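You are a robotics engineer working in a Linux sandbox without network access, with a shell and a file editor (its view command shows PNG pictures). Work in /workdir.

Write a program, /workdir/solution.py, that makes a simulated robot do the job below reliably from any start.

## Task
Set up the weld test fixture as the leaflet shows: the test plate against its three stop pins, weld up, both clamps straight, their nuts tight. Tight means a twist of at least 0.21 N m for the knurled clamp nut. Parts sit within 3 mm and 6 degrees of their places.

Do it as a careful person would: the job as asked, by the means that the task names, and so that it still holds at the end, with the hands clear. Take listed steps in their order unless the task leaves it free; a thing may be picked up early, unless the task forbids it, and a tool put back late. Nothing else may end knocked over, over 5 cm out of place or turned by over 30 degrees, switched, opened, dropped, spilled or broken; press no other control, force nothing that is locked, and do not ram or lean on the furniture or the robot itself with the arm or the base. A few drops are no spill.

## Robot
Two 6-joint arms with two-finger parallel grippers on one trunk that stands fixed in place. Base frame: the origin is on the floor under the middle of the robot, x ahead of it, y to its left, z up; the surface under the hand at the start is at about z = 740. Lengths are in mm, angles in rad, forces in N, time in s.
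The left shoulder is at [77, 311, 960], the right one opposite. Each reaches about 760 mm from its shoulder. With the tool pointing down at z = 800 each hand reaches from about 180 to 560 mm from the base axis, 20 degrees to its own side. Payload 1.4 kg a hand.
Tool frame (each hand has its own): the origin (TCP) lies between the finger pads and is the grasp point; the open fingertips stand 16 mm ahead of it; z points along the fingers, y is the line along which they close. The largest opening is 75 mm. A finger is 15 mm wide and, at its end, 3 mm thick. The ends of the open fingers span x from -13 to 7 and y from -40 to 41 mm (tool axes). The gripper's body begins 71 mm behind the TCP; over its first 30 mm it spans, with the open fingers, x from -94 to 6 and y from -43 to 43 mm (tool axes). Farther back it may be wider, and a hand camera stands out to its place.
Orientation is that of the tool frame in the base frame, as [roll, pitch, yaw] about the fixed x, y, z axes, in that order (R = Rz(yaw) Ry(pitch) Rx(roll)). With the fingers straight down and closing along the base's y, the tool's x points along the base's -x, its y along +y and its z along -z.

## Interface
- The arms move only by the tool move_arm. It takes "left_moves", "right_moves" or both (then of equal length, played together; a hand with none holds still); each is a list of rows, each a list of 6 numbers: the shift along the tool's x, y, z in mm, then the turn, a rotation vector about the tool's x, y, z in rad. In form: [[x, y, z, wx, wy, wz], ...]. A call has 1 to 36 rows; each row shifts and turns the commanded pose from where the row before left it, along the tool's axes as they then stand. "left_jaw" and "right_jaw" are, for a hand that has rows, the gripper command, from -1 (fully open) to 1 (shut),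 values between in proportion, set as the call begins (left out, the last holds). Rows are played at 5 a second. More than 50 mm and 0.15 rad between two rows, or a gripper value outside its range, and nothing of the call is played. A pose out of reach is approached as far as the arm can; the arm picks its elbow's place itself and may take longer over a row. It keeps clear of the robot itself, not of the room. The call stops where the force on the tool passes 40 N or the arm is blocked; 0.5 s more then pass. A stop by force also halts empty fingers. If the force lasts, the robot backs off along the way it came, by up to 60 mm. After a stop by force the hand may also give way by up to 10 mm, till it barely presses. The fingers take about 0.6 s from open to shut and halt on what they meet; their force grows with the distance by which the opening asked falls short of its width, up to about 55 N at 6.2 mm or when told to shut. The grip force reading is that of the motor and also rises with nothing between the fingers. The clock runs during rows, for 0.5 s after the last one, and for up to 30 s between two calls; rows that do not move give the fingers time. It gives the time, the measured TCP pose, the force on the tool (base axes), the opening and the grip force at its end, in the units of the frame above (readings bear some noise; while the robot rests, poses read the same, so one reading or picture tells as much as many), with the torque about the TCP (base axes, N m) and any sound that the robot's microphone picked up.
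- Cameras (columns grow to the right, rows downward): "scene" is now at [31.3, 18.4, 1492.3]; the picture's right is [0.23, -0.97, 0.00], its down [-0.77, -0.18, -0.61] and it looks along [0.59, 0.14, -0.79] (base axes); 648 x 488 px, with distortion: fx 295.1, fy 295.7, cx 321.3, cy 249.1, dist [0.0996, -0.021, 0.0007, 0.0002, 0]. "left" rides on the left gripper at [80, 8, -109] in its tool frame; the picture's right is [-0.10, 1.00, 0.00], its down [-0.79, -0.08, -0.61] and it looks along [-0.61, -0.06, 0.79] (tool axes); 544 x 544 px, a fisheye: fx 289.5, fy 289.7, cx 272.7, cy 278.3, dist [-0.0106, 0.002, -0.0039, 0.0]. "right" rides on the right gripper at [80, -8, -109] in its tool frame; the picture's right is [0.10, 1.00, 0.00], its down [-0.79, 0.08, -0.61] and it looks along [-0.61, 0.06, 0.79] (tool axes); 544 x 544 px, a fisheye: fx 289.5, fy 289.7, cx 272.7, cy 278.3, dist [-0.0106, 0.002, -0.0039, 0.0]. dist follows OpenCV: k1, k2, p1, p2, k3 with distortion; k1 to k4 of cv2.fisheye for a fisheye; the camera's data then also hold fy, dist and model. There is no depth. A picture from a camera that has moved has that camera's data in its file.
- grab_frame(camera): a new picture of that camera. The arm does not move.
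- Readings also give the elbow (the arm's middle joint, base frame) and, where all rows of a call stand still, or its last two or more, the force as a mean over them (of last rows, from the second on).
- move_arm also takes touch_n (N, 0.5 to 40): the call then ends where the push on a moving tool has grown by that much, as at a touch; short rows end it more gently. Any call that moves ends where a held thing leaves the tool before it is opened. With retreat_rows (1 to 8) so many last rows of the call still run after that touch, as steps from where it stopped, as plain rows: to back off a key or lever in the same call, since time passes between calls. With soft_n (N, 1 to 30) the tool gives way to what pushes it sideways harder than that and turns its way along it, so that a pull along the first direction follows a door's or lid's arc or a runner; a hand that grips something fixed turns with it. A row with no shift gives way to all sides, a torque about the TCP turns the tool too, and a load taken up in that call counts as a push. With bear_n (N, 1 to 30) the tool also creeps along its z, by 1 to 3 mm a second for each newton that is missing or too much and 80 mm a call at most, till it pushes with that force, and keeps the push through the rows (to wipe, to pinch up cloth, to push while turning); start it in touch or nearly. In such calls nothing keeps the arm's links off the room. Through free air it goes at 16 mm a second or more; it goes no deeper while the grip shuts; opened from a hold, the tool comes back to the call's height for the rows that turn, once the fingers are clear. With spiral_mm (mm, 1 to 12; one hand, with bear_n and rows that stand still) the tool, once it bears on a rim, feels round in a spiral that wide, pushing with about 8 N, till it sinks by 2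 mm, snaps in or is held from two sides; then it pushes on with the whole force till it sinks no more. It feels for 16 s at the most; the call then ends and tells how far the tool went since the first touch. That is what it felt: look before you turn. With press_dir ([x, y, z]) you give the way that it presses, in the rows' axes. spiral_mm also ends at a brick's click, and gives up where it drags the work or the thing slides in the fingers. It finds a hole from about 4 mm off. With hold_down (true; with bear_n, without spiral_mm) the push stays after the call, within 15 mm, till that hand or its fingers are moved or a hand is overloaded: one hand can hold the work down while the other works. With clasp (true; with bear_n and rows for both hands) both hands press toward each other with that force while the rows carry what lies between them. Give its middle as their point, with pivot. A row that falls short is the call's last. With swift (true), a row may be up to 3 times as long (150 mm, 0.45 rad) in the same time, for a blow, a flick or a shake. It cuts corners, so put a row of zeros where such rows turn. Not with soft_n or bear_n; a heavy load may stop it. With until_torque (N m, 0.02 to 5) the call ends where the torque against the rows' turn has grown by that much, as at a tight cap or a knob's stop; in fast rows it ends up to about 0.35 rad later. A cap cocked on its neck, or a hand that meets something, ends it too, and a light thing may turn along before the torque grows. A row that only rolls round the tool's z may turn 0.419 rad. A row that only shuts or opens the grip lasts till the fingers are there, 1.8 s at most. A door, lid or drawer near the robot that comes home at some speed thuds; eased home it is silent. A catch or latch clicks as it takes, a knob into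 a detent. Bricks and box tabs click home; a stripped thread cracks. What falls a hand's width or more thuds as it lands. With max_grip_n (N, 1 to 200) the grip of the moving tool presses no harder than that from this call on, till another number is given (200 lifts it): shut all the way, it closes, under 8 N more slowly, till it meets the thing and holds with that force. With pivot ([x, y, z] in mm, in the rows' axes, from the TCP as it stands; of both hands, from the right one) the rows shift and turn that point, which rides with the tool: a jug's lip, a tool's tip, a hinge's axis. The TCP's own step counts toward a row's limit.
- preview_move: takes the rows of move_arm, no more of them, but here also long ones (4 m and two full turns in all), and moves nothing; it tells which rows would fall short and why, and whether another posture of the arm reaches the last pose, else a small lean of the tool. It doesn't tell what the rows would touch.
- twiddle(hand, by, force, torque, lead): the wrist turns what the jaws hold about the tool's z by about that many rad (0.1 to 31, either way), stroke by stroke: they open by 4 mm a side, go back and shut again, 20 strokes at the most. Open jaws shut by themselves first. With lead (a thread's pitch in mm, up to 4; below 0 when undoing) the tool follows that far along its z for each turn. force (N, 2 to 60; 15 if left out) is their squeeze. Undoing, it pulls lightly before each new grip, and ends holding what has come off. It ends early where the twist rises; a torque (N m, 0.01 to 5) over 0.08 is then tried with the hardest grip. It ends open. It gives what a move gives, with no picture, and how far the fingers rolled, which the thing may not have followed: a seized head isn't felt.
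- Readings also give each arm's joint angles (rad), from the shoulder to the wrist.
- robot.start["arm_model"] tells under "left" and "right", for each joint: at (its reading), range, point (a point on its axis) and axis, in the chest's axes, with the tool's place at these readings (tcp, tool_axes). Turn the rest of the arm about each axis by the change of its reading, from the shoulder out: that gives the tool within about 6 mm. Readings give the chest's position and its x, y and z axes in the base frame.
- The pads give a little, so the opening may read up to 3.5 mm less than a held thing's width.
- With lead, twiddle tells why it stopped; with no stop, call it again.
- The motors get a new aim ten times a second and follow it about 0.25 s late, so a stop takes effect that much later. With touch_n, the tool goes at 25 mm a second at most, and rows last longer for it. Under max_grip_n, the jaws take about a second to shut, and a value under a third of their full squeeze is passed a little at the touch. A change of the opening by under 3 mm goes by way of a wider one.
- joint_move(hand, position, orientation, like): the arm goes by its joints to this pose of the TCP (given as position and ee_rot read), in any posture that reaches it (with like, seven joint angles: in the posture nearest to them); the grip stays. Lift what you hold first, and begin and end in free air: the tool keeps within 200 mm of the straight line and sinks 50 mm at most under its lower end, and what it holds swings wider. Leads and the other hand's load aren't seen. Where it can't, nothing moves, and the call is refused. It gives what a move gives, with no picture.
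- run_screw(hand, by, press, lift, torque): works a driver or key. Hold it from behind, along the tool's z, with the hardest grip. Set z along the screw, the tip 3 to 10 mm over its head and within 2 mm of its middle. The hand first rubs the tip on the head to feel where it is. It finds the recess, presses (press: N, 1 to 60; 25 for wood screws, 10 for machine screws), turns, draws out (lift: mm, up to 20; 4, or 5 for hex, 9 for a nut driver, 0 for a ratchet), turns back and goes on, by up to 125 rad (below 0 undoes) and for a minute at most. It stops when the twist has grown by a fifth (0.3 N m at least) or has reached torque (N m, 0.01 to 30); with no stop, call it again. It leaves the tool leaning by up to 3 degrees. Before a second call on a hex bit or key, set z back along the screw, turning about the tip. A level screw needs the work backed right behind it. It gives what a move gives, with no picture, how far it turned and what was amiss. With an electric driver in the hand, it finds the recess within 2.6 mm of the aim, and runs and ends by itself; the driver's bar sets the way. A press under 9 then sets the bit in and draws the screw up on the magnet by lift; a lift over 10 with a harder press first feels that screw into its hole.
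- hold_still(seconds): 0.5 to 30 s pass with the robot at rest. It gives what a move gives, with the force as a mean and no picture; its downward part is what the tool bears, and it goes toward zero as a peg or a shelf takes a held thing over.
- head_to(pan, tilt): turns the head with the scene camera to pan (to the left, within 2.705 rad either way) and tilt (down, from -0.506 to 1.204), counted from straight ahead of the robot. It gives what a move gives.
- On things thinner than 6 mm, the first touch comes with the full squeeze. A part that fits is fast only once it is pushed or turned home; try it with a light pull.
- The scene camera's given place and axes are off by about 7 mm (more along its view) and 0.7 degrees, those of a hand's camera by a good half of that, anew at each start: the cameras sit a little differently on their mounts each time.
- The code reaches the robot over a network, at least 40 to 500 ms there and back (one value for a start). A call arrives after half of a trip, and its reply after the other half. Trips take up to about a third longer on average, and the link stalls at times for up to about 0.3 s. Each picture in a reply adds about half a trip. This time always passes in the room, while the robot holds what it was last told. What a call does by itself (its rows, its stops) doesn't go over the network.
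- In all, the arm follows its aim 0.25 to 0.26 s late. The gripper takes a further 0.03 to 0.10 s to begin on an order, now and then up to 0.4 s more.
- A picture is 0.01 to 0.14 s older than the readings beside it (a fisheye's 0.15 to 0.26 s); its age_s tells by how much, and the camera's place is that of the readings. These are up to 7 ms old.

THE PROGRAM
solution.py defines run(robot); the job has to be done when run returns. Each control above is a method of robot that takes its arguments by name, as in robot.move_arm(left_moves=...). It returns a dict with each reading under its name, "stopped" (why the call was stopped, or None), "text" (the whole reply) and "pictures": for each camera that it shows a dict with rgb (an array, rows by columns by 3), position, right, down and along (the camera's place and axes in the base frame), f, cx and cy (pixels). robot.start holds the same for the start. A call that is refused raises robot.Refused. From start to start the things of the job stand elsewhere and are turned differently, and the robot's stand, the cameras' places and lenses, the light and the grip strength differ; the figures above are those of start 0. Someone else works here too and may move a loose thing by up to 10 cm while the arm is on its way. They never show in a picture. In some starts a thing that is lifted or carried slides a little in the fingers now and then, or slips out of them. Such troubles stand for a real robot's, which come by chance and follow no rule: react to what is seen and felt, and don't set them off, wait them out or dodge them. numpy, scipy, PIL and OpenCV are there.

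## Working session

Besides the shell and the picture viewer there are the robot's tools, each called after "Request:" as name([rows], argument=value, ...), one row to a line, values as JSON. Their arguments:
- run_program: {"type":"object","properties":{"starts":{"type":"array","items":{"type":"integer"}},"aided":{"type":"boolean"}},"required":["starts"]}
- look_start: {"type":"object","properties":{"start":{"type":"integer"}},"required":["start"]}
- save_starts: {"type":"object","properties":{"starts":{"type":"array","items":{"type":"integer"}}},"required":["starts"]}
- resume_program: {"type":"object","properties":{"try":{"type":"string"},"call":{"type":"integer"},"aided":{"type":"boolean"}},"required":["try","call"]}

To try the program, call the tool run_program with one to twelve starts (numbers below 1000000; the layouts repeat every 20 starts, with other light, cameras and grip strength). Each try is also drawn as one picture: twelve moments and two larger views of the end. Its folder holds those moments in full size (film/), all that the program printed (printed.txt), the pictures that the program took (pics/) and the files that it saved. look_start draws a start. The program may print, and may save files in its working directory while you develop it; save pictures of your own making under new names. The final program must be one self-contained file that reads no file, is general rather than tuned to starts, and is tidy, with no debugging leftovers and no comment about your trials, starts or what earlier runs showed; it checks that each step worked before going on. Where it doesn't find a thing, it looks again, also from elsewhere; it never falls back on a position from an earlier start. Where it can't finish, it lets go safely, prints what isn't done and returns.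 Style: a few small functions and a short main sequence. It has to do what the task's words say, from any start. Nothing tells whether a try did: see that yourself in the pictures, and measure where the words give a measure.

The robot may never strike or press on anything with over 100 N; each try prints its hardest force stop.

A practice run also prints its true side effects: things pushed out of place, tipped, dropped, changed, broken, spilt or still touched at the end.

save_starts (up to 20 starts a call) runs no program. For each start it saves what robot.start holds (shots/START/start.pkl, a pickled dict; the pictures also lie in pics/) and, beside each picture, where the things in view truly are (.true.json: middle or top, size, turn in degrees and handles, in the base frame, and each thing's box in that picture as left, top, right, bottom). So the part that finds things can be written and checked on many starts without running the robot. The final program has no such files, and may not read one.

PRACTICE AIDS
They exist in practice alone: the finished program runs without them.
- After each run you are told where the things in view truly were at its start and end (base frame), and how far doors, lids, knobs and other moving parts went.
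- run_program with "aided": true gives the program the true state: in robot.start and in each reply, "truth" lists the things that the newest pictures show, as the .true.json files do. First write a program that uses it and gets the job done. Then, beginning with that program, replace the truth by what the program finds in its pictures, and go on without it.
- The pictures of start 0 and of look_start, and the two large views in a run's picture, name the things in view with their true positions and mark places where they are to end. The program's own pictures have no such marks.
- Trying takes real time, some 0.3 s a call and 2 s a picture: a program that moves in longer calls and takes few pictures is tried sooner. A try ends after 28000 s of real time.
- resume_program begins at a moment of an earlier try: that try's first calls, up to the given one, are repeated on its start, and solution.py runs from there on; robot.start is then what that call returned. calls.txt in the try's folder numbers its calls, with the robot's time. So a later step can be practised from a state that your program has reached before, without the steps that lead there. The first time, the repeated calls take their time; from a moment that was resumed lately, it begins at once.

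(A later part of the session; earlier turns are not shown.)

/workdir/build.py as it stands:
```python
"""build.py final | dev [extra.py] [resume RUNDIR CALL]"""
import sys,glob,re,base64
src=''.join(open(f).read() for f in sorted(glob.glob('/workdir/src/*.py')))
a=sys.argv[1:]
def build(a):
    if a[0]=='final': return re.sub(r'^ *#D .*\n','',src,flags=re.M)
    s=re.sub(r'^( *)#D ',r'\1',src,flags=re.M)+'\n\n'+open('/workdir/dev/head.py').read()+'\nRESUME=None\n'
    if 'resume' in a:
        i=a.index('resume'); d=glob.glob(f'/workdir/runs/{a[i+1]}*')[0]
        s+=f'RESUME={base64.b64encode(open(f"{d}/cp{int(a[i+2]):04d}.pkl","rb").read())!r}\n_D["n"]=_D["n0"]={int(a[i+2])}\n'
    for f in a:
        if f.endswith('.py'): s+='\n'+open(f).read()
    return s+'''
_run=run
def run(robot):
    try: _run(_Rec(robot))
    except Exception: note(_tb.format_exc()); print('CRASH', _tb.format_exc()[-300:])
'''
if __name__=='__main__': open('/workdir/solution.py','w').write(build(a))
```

```bash
cd /workdir && cat src/jj_shield.py src/k_main.py; cat dev/head.py; cat lg; cat tmp/rs.sh
```

```text
# ---------------------------------------------------------------- the shield and its stand

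SHIELD_GRIP, SHIELD_ENDS = np.array([-58., 0., 58.]), np.array([(-75., 0, 0), (75., 0, 0)])
SHIELD_HOLDS = pinching(SHIELD_GRIP, 0, np.arange(45, 79, 3) * DEG)


def grip_shield(cell, part, onward=0.):
    """Shuts the wide-open jaws on one end of the shield, which turns it as far as reach demands; gives its stand."""
    arm, (flip, turn) = cell.right, grid((0, np.pi), np.arange(-45, 46, 2) * DEG)
    pivots = np.minimum(31 / np.tan(np.abs(turn)) - 75, 20)
    starts = np.array([flat(yaw=f) @ turned(np.eye(4), UP * t, np.array([x, 0, 0])) for f, t, x in zip(flip, turn, pivots)])
    cost = effort(cell, arm, plumb(part.T) @ starts[:, None] @ SHIELD_HOLDS, 75, cell.without(part))
    cost += (turn[:, None] / .22) ** 2 + onward
    start, hold = np.unravel_index(cost.argmin(), cost.shape)
    #D note("  shield plan %.1f turn %.0f" % (cost.min(), turn[start] / DEG), ht(plumb(part.T) @ starts[start] @ SHIELD_HOLDS[hold]))
    if cost.min() > 2 * HARD or not upright(part):
        raise Trouble("the shield cannot be gripped as it lies")
    stand = next((b for b in cell.things if b.kind == "stand" and norm(b.T[:2, 3] - part.T[:2, 3]) < 45), None)
    grip(cell, arm, part, starts[start] @ SHIELD_HOLDS[hold], 75, (WIDTH["shield"], 10))
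    arm.grip = inv(SHIELD_HOLDS[hold])
    arm.estimate()
    if stand:
        cell.displaced.setdefault(stand, stand.T)
        stand.T = flat(*part.T[:2, 3], stand.T[2, 3], yaw_of(part.T))
    return stand


def drag_stand(cell, stand, liking):
    """Slides the stand by the gripped shield, by the best-liked shift that room and reach allow."""
    arm, things = cell.right, cell.without(stand, cell.right.held)
    rim = at_height(apply(stand.T, stand.solids[0].points)[:, :2], BENCH_Z + 4)

    def merit(shift):
        room = gap(np.vstack(np.linspace(rim, rim + shift, 7)[1:]), things)
        return liking(shift) + 5 * min(room, 8) - min(effort(cell, arm, shifted(arm.T, shift), 10, things), 99)

    shift = max(grid(range(-120, 121, 10), range(-120, 121, 15), [0]).T, key=merit)
    arm.reach(shifted(arm.T, shift))
    #D note("  DRAG", shift, arm.held.T[:2, 3] - stand.T[:2, 3], arm.force)
    stand.T = flat(*arm.held.T[:2, 3], stand.T[2, 3], yaw_of(arm.held.T))


def make_room(cell, part):
    """Slides the shield aside with its stand if it bars the hand's way to the part, or its view; tells whether it did."""
    shield = next(b for b in cell.things if b.kind == "shield")
    if not shield.holder or norm(shield.middle - part.middle) > 200:
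        return False
    pair, points = together(cell, shield), patch_of(part.middle - 6 * UP, part.solids[0].radius)
    _, arm, tool, opening = best_of(rough_holds(cell, part, cell.without(part, *pair)))

    def freedom(shift):
        shifts, eye = shift + at_height(circle(8, sides=4), 0), (raised(tool, 20) @ arm.mount)[:3, 3]
        hidden = np.mean([cast(eye - s, unit(points - eye), pair)[0] < norm(points - eye) for s in shifts])
        return min(cell.clearance(arm, shifted(tool, -shifts), opening, pair, floor=0).min(), 5) - 30 * hidden

    #D note("  freedom %.1f" % freedom(np.zeros(3)))
    if freedom(np.zeros(3)) > -14:
        return False
    drag_stand(cell, grip_shield(cell, shield), lambda shift: freedom(shift) - norm(shift) / 20)
    let_go(cell.right, 20)
    shield.T, shield.holder = raised(pair[-1].T, -14), pair[-1]
    return True


def take_shield(cell, part, onward):
    """Lifts the shield out, leaving the stand where the push that turns it back will bring it home."""
    stand = grip_shield(cell, part, onward)
    if stand:
        home = cell.displaced[stand]
        way = home[:3, 3] - stand.T[:3, 3] - (35 * abs(turn_from(home, stand)), 0, 0)
        drag_stand(cell, stand, lambda shift: -max(norm(shift - way), 12) / 3 - norm(shift) / 20)
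    lift(cell.right, 30)


def straddling(cell, part, seat):
    """The right hand's pose, and its opening, in which the fingers loosely hold the seated shield plumb."""
    turn, tilt = grid(np.arange(0, 46, 2) * DEG, np.arange(56, 80, 3) * DEG)
    tools = pinching(apply(seat, SHIELD_GRIP + 5 * UP - np.outer(np.tan(turn), (0, 6.5, 0))), yaw_of(seat) - turn, tilt)
    cost = effort(cell, cell.right, tools, 16, cell.without(part)) + 8 * turn
    #D note("  straddle", cost.min(), ht(tools[cost.argmin()]))
    return tools[cost.argmin()], 4.5 + 16 * np.tan(turn[cost.argmin()])


def lodge(cell, arm, goal):
    """Feels the leaning shield's lower edge into the slot's mouth, right corner first; tells whether the slot holds it."""
    part, axes, corner = arm.held, cell.fixture.T[:3, :3], apply(goal, SHIELD_ENDS[0])
    landing, aim = np.array([3.5, 7.]), np.array([2., 7., 5.])

    def go(step=(0, 0), pitch=4., yaw=-.7, press=2.):
        lag = reached() - aim
        aim[:] += (*step, np.clip(lag[2] - press - .3 * max(lag[0], 0), max(-2, -9 - aim[2]), 0))
        arm.move(shifted(turned(goal, axes @ (pitch, 0, yaw) * DEG, corner), axes @ aim) @ inv(arm.grip), step=2, turn=.01, free=False)
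        #D note("  lodge", aim, pitch, yaw, "->", reached(), tw(goal, part.T)[3:], arm.force)

    def reached():
        return (apply(part.T, SHIELD_ENDS[0]) - corner) @ axes

    go(press=-np.inf)
    measure(cell, arm, 1.)
    for _ in range(5):  # down onto the rail behind the slot
        go(.6 * (landing - reached()[:2]))
    slack, level = reached()[0] - aim[0], reached()[2]
    for _ in range(12):  # back until it sinks in, or the slot's near wall stops it
        x, _, z = reached()
        if -6 < x < aim[0] + slack + 7 and (z > level - 1.3 or x > 2):
            go((-2, 0))
    if not -6 < reached()[0] < 4:
        return False
    go((reached()[0] - aim[0] - slack - 3, 0), press=3.5)
    go(press=3.5)
    go((0, -5 - aim[1]))  # along to the slot's end
    for pitch, yaw in ((3, 0), (2, -.7), (1.5, 1), (.5, -.7), (0, 1), (0, 0)):
        go((0, .4), pitch, yaw)
    #D g = arm.grip; measure(cell, arm, 1.); note("     seen", apply(inv(goal) @ part.T, [(-75, 0, 0), (75, 0, 0)]).ravel()); arm.grip = g; arm.estimate()
    return -6 < reached()[0] < 4


def set_shield(cell, part, seat):
    """Lodges the shield in the slot, leaning as far as reach demands, and tips it upright between the loosened fingers."""
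    arm, leans = cell.right, np.arange(4, 36, 2) * DEG
    goals = np.array([raised(seat, RAIL_TOP) @ pose(rot((-lean, 0, 0))) for lean in leans])
    if not arm.held:
        take_shield(cell, part, np.min(effort(cell, arm, goals @ SHIELD_HOLDS[:, None], 16, cell.without(part)) + leans * 12, 1))
    goal = goals[np.argmin(effort(cell, arm, goals @ inv(arm.grip), 16, cell.without(part)) + leans * 12)]
    #D note("  lean", tw(seat, goal))
    hover(cell, arm, goal, 12)
    if lodge(cell, arm, goal):
        lodged, (tool, opening), arm.held = arm.T, straddling(cell, part, seat), None
        arm.move(lodged, step=2, free=False)
        arm.set_jaws(opening + 2)
        arm.move(tool, step=2, turn=.02, free=False)
        #D note("  uprighted", tw(tool, arm.T), arm.force)
        with contextlib.suppress(Lost):
            if sighted(cell, part, seat)[0][:, 2].min() < RAIL_TOP / 2:
                return
        arm.move(lodged, step=2, turn=.02, free=False)
        arm.held = part
        arm.set_jaws(0)
    lift(arm, 25)
    raise Trouble("the shield has missed its slot")


def sighted(cell, part, seat):
    """Looks how the shield stands in or on the rail: where its lower corners are, and how it leans."""
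    stances = [(0, 0, 0), (0, RAIL_TOP, 0), (3, 6.3, -.085), (-3, 6.3, .085)]
    inspect(cell, part, [nudged(seat, np.array([x, 0, z, lean, pitch, 0])) for x, z, pitch in stances for lean in (-.04, .04)], 2., 2.)
    #D note("  ends", apply(inv(seat) @ part.T, SHIELD_ENDS).ravel(), tw(seat, part.T))
    return apply(inv(seat) @ part.T, SHIELD_ENDS), twist_between(seat, part.T)[3]


def seat_shield(cell, part, seat):
    """With the fingers astride it, slides the shield along while an end rides on the rail, and stands it plumb."""
    arm, (astride, opening) = cell.right, straddling(cell, part, seat)
    tool = astride if norm(arm.T[:3, 3] - astride[:3, 3]) < 15 else None
    for attempt in range(16):
        ends, lean = sighted(cell, part, seat)
        riding = ends[:, 2].max() > 5
        if not riding and abs(lean) < (2.5 if tool is None else 1) * DEG + .0004 * attempt ** 2:
            if tool is None:
                return
            tool = let_go(arm, 18)
        elif tool is None:
            cell.travel(arm, raised(astride, 25), opening + 20)
            cell.look(arm)
            tool = arm.reach(astride)
            arm.set_jaws(opening + 2)
        elif riding:
            slide = seat[:3, 0] * np.sign(ends[0, 2] - ends[1, 2]) * (abs(ends[:, 0].mean()) + 4)
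            arm.move(shifted(tool, slide), step=1.5, wait=3, opening=1.5, free=False)
            #D note("  slid", slide, tw(tool, arm.T), arm.opening, arm.force)
            arm.move(tool, step=3, wait=3, opening=opening + 4, free=False)
        else:
            tool = shifted(tool, seat[:3, 1] * np.clip(50 * lean, -2.5, 2.5))
            arm.move(tool, step=1, free=False)
    raise Trouble("the shield does not sit in its slot")


def turn_back(cell, stand, home):
    """Pushes the shield's stand round again if the grip on the shield has turned it much."""
    guesses = [stand.T, home]
    for _ in range(4):
        inspect(cell, stand, guesses, 8., views=[look_closely(cell, patch_of(stand.T[:3, 3], 80))])
        turn, side = turn_from(home, stand), -np.sign(stand.T[0, 1])
        #D note("  STAND", tw(home, stand.T))
        if abs(turn) < 18 * DEG:
            return
        end = side * np.sign(turn)
        push(cell, stand, (72 * end, 22 * side, -9), yaw_of(stand.T) - side * np.pi / 2 - turn / 3, 115 * (abs(turn) - .15))
        guesses = [turned(stand.T, -UP * turn * share, apply(stand.T, (-40 * end, 0, 0))) for share in (.25, .5, .75, 1)]
    raise Trouble("the shield's stand is still turned")


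# ---------------------------------------------------------------- getting over mishaps

def tumbles(part):
    """The ways in which a dropped part may lie on a level face."""
    def lying(x, y, span):
        return spun(resting(part, rot((x * DEG, y * DEG, 0))), span, 18)

    if part.kind in ROUND:
        return lying(0, 0, 2) + lying(0, 180, 2) + lying(0, 90, 360)
    span = 360 if part.kind == "clamp" else 180
    return lying(0, 0, span) + lying(90, 0, span) * (part.kind != "plate")


def is_there(cell, part):
    """Looks at where the part seems to be from two sides, and if it is there, learns how it lies."""
    points = patch_of(part.middle, .8 * part.solids[0].radius)
    first = look_closely(cell, points)
    quality = pin_down([first, look_closely(cell, points, first.eye)], cell.without(part), part, tumbles(part))
    if part.kind in ("clamp", "washer", "shield") and part.T[2, 2] < 0:
        part.T = turned(part.T, part.T[:3, 0] * np.pi, part.middle)  # these are the same either way up
    return quality > .17


def find_again(cell, part, seat):
    """Looks for a part where it was, at its seat, and then all over the bench, however it may have come to lie."""
    views, refuted, last_seen, rest = [], [], part.T, part.T if part.last_rest is None else part.last_rest
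    cell.things = cell.without(part)
    views.append(look_closely(cell, patch_of((*last_seen[:2, 3], BENCH_Z + BLOCK), 70)))
    for part.T in (rest, seat):
        if norm(part.T[:2, 3] - last_seen[:2, 3]) < 25 and refit(cell, views, [part], 3., 2.) > .7:
            return cell.things.append(part)
    part.holder = None
    for view in itertools.chain(views, overviews(cell)):
        quality, T = Evidence(view, cell.things + refuted).find(part, tumbles(part))
        if quality > .1:
            part.T = T
            refuted.append(make(part.kind, T))
            if is_there(cell, part):
                #D note("  FOUND", part.T[:3, 3], part.T[:3, 2] * 100)
                return cell.things.append(part)
    part.T = last_seen
    raise Trouble(f"the {part.kind} is not to be found")


def is_at(seat, part):
    """Whether the part lies so near its seat that the second half of its step can bring it home."""
    across, above, lean = dict(plate=(15, 2.8, 3), nut=(3, 12, 8), shield=(10, 10, 9)).get(part.kind, (2.8, 2.8, 9))
    offset = part.T[:3, 3] - seat[:3, 3]
    return part.T[2, 2] > np.cos(lean * DEG) and norm(offset[:2]) < across and -2.8 < offset[2] < above


def free_hands(cell, keep=None):
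    for arm in cell.arms:
        if arm.held and arm.held.kind != keep:
            put_aside(cell, arm)
        elif not arm.held and arm.T[2, 3] < BENCH_Z + 110:
            let_go(arm)


def recover(cell, part, seat):
    """Gets the hands free and the places of things known again; tells whether the part is at its seat."""
    free_hands(cell, keep="shield")
    if cell.right.held:
        return False
    find_moved(cell, *([] if part.holder else [part]))
    find_again(cell, part, seat)
    return is_at(seat, part)


def do_step(cell, kind, place, put, finish):
    part, seat = next(b for b in cell.without(*cell.placed) if b.kind == kind), cell.fixture.T @ place
    #D note("STEP", kind, place[:3, 3])
    for attempt in range(ATTEMPTS):
        try:
            if not (attempt and recover(cell, part, seat)):
                put(cell, part, seat)
            finish(cell, part, seat)
            #D note("  RESULT", kind, tw(seat, part.T))
            return cell.placed.append(part)
        except (Trouble, cell.robot.Refused) as trouble:
            print(f"Trying again: {trouble}.")
            #D note("TROUBLE", trouble, [f.name for f in _tb.extract_tb(trouble.__traceback__)])
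    raise Trouble(f"the {kind} could not be set")


# ---------------------------------------------------------------- the job

ATTEMPTS = 7
#D ATTEMPTS = 5
STEPS = [*((kind, flat(*hole), set_round, check_round) for kind in PEGS for hole in HOLES[kind]),
         ("plate", flat(0, 0, 14, np.pi / 2), set_plate, seat_plate),
         *(("clamp", flat(0, side * STUD_Y, 26, -side * np.pi / 2), set_clamp, straighten) for side in (1, -1)),
         *(("washer", flat(0, side * STUD_Y, 38), set_round, check_round) for side in (1, -1)),
         *(("nut", flat(0, side * STUD_Y, 46), set_round, tighten) for side in (1, -1)),
         ("shield", flat(SLOT_X, 0, 0, np.pi / 2), set_shield, seat_shield)]


def assemble(cell):
    for step in STEPS[len(cell.placed):]:
        do_step(cell, *step)
        #D checkpoint(cell, step[0])
    for stand, home in cell.displaced.items():
        turn_back(cell, stand, home)


def clear_hands(cell):
    for action in (free_hands, lambda c: c.park(c.right), lambda c: c.park(c.left)) * 2:
        with contextlib.suppress(Trouble, cell.robot.Refused):
            action(cell)


def run(robot):
    #D cell = restore(robot, RESUME)[0] if RESUME else Cell(robot); """
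    cell = Cell(robot)
    #D """
    try:
        #D if not RESUME: survey(cell); checkpoint(cell, "survey")
        #D """
        survey(cell)
        #D """
        assemble(cell)
        print("The fixture is set up.")
    except (Trouble, robot.Refused) as trouble:
        print(f"Stopped: {trouble}. Not done:", ", ".join(step[0] for step in STEPS[len(cell.placed):]) or "tidying up")
    clear_hands(cell)
# ---- development harness
import pickle as _pickle, time as _time, os as _os, traceback as _tb
np.set_printoptions(suppress=True, precision=1, linewidth=200)
U6 = np.array([1, 1, 1, 57.3, 57.3, 57.3])
_D = dict(n=0, log=None, cell=None)
def note(*a):
    if _D['log'] is None: _D['log'] = open(_D.get('logname', 'log.txt'), 'w')
    print(_D['n'], *a, file=_D['log'], flush=True)
def tw(A, B):
    "world shift and turn (deg) from A to B"
    return np.r_[B[:3, 3] - A[:3, 3], rotvec(B[:3, :3] @ A[:3, :3].T) * 57.3]
def fitted(fit, views, bodies, of_camera): pass
def inject(robot, name, k): pass
class _Rec:
    def __init__(s, robot):
        s.r, s.start, s.Refused, s.f = robot, robot.start, robot.Refused, open('replies.pkl', 'wb')
        s.dump('start', {}, robot.start)
    def dump(s, name, k, reply):
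        if isinstance(reply, dict):
            reply = dict(reply, pictures={c: dict(p, rgb=None) for c, p in reply.get('pictures', {}).items()})
        _pickle.dump((name, k, reply), s.f); s.f.flush()
    def __getattr__(s, name):
        def call(**k):
            _D['n'] += 1
            try: reply = inject(s.r, name, k) or getattr(s.r, name)(**k)
            except s.Refused as e:
                s.dump(name, k, str(e)); note('REFUSED', name, e); raise
            s.dump(name, k, reply)
            if reply.get('stopped'): note('STOPPED', reply['stopped'])
            for l in reply.get('text', '').split('\n'):
                if 'sound' in l.lower() or 'heard' in l.lower(): note('SOUND', l)
            return reply
        return call
class _P(_pickle.Pickler):
    def persistent_id(s, o):
        if type(o).__name__ in ('_Rec', 'Replay'): return ('robot',)
        if isinstance(o, type) and globals().get(o.__name__) is o and o.__name__ != 'Rotation': return ('class', o.__name__)
        if isinstance(o, Solid): return ('solid',)
def checkpoint(cell, tag, **extra):
    note('CHECKPOINT', tag)
    if not _D.get('replay'):
        with open('cp%04d.pkl' % _D['n'], 'wb') as f: _P(f).dump((cell, extra))
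def restore(robot, data):
    import io, base64
    class U(_pickle.Unpickler):
        def persistent_load(s, k): return robot if k[0] == 'robot' else globals()[k[1]] if k[0] == 'class' else None
    cell, extra = U(io.BytesIO(base64.b64decode(data))).load()
    for b in cell.things: b.solids, b.patches = map(list, SHAPES[b.kind])
    return cell, extra
def ht(T):
    "pinch point, heading and tilt of a tool pose"
    return '%s h%.0f t%.0f' % (apply(T, PINCH).round().astype(int), np.arctan2(T[1, 2], T[0, 2]) * 57.3, np.arccos(-.99999 * T[2, 2]) * 57.3)
TEST = False
#!/bin/bash
# lg RUN from to [extra grep -v patterns]
awk -v a=$2 -v b=$3 '$1+0>=a && $1+0<=b' runs/$1/log.txt | grep -v -E "${4:-travel|watch| look|find nut|MOVED nut|presence|short|CHECKP}" | cut -c1-170
mkdir -p tmp/fp; rm -f tmp/fp/* tmp/a.png
export OMP_NUM_THREADS=1 OPENBLAS_NUM_THREADS=1; R=($(ls runs | grep -E "^(${1:-01[012]})")); n=$((${#R[@]}/2)); (python3 tmp/ts.py ${R[@]:0:$n} > tmp/o1 2>&1 & python3 tmp/ts.py ${R[@]:$n} > tmp/o2 2>&1; wait); cat tmp/o1 tmp/o2 | grep -E '!!|rror'
python3 - <<'P'
import sys,glob,cv2,re,numpy as np; sys.path.insert(0,'dev')
from replay import sheet
L=[[int((re.match(r'.(\d+)',t) or [0,0])[1]) for t in l.split()[1:] if t[0]!='!'] for f in('tmp/o1','tmp/o2') for l in open(f)]
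print('min',np.min(L,0),'med',np.median(L,0),'max',np.max(L,0))
ims=[cv2.imread(f)[...,::-1] for f in sorted(glob.glob('tmp/fp/*'))]
if ims: sheet(ims,8)
P
```

```bash
cd /workdir && export OMP_NUM_THREADS=1 OPENBLAS_NUM_THREADS=1 && cp -r src old/src_020 && python3 build.py dev && cat dev/fake.py | head -60 && (time timeout 500 python3 dev/fake.py 0 2>&1 | tail -5)
```

```text
"""A kinematic stand-in robot that renders the models; only for catching code errors before a real try."""
import sys,pickle,json,copy,time
sys.path.insert(0,'/workdir'); import build
st=int(sys.argv[1]); exec(build.build(['dev']+sys.argv[2:])); _D.update(replay=True,logname='/workdir/tmp/fake.log')
src=open('/workdir/tmp/pal.py').read(); exec(src[src.index('KIND='):src.index("if __name__")])
FX={0:(611,43),2:(560,-10),9:(620,-10),13:(602,52)}
class Fake:
    class Refused(Exception): pass
    def __init__(s):
        s.start=pickle.load(open(f'/workdir/shots/{st}/start.pkl','rb')); s.A={k:Arm(s,k) for k in ('left','right')}; s.B=truth_bodies(st)+[make('leaflet',flat(FX[st][0]+190,0,740)),make('fixture',flat(*FX[st],762))]
    def reply(s):
        r=dict(stopped=None,text='',pictures={},time=0)
        for k,a in s.A.items(): r.update({k+'_position':a.T[:3,3].tolist(),k+'_ee_rot':Rotation.from_matrix(a.T[:3,:3]).as_euler('xyz'),k+'_ft_force':[0,0,0.],k+'_ft_torque':[0,0,0.5],k+'_grip_width':a.opening})
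        return r
    def head_to(s,**k): return s.reply()
    hold_still=head_to
    def snap(s,b):
        for kind,place,*_ in STEPS:
            seat=s.B[-1].T@place
            if b and kind==b.kind and norm(seat[:3,3]-b.T[:3,3])<20: b.T=seat if kind!='clamp' else seat@flat(yaw=.045)
    def move_arm(s,**k):
        for side,a in s.A.items():
            if side+'_jaw' in k:
                w=(1-k[side+'_jaw'])*37.5; s.snap(a.held); a.held=None; a.opening=w
                for b in s.B:
                    if b.kind=='shield' and w==0 and norm(b.T[:3,3]-a.T[:3,3])<120 and a.T[2,3]>790 and a.T[1,3]<-150: b.T=a.T@inv(pinching(SHIELD_GRIP,0,np.arccos(-a.T[2,2])))
                    if b.kind in WIDTH and WIDTH[b.kind]>w and b.solids[0].distance(apply(inv(b.T)@a.T,PINCH))<0: a.held=b; a.grip=inv(a.T)@b.T; a.opening=WIDTH[b.kind]
            for r in k.get(side+'_moves',[]):
                assert norm(r[:3])<=50 and norm(r[3:])<=.15; a.T=nudged(a.T,np.array(r))
            if a.held: a.held.T=a.T@a.grip
        return s.reply()
    def grab_frame(s,camera):
        p=dict(s.start['pictures'][camera]); v=View(p)
        if camera!='scene':
            v.T=s.A[camera].T@s.A[camera].mount; p.update(position=v.T[:3,3],right=v.T[:3,0],down=v.T[:3,1],along=v.T[:3,2])
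        h,w=v.rgb.shape[:2]; px=np.stack(np.mgrid[:h,:w][::-1],-1).reshape(-1,2); H=[a.body() for a in s.A.values()]
        for b in H: b.kind='h'
        p['rgb']=cv2.GaussianBlur(PALETTE[cast(v.eye,v.rays(px),s.B+H)[1]].reshape(h,w,3),(0,0),.7).astype(np.uint8)
        return dict(pictures={camera:p})
_run(Fake())
Trying again: a nut does not get tight.
Trying again: a nut does not get tight.
The fixture is set up.
real	3m50.054s
user	3m43.919s
sys	0m5.709s
```

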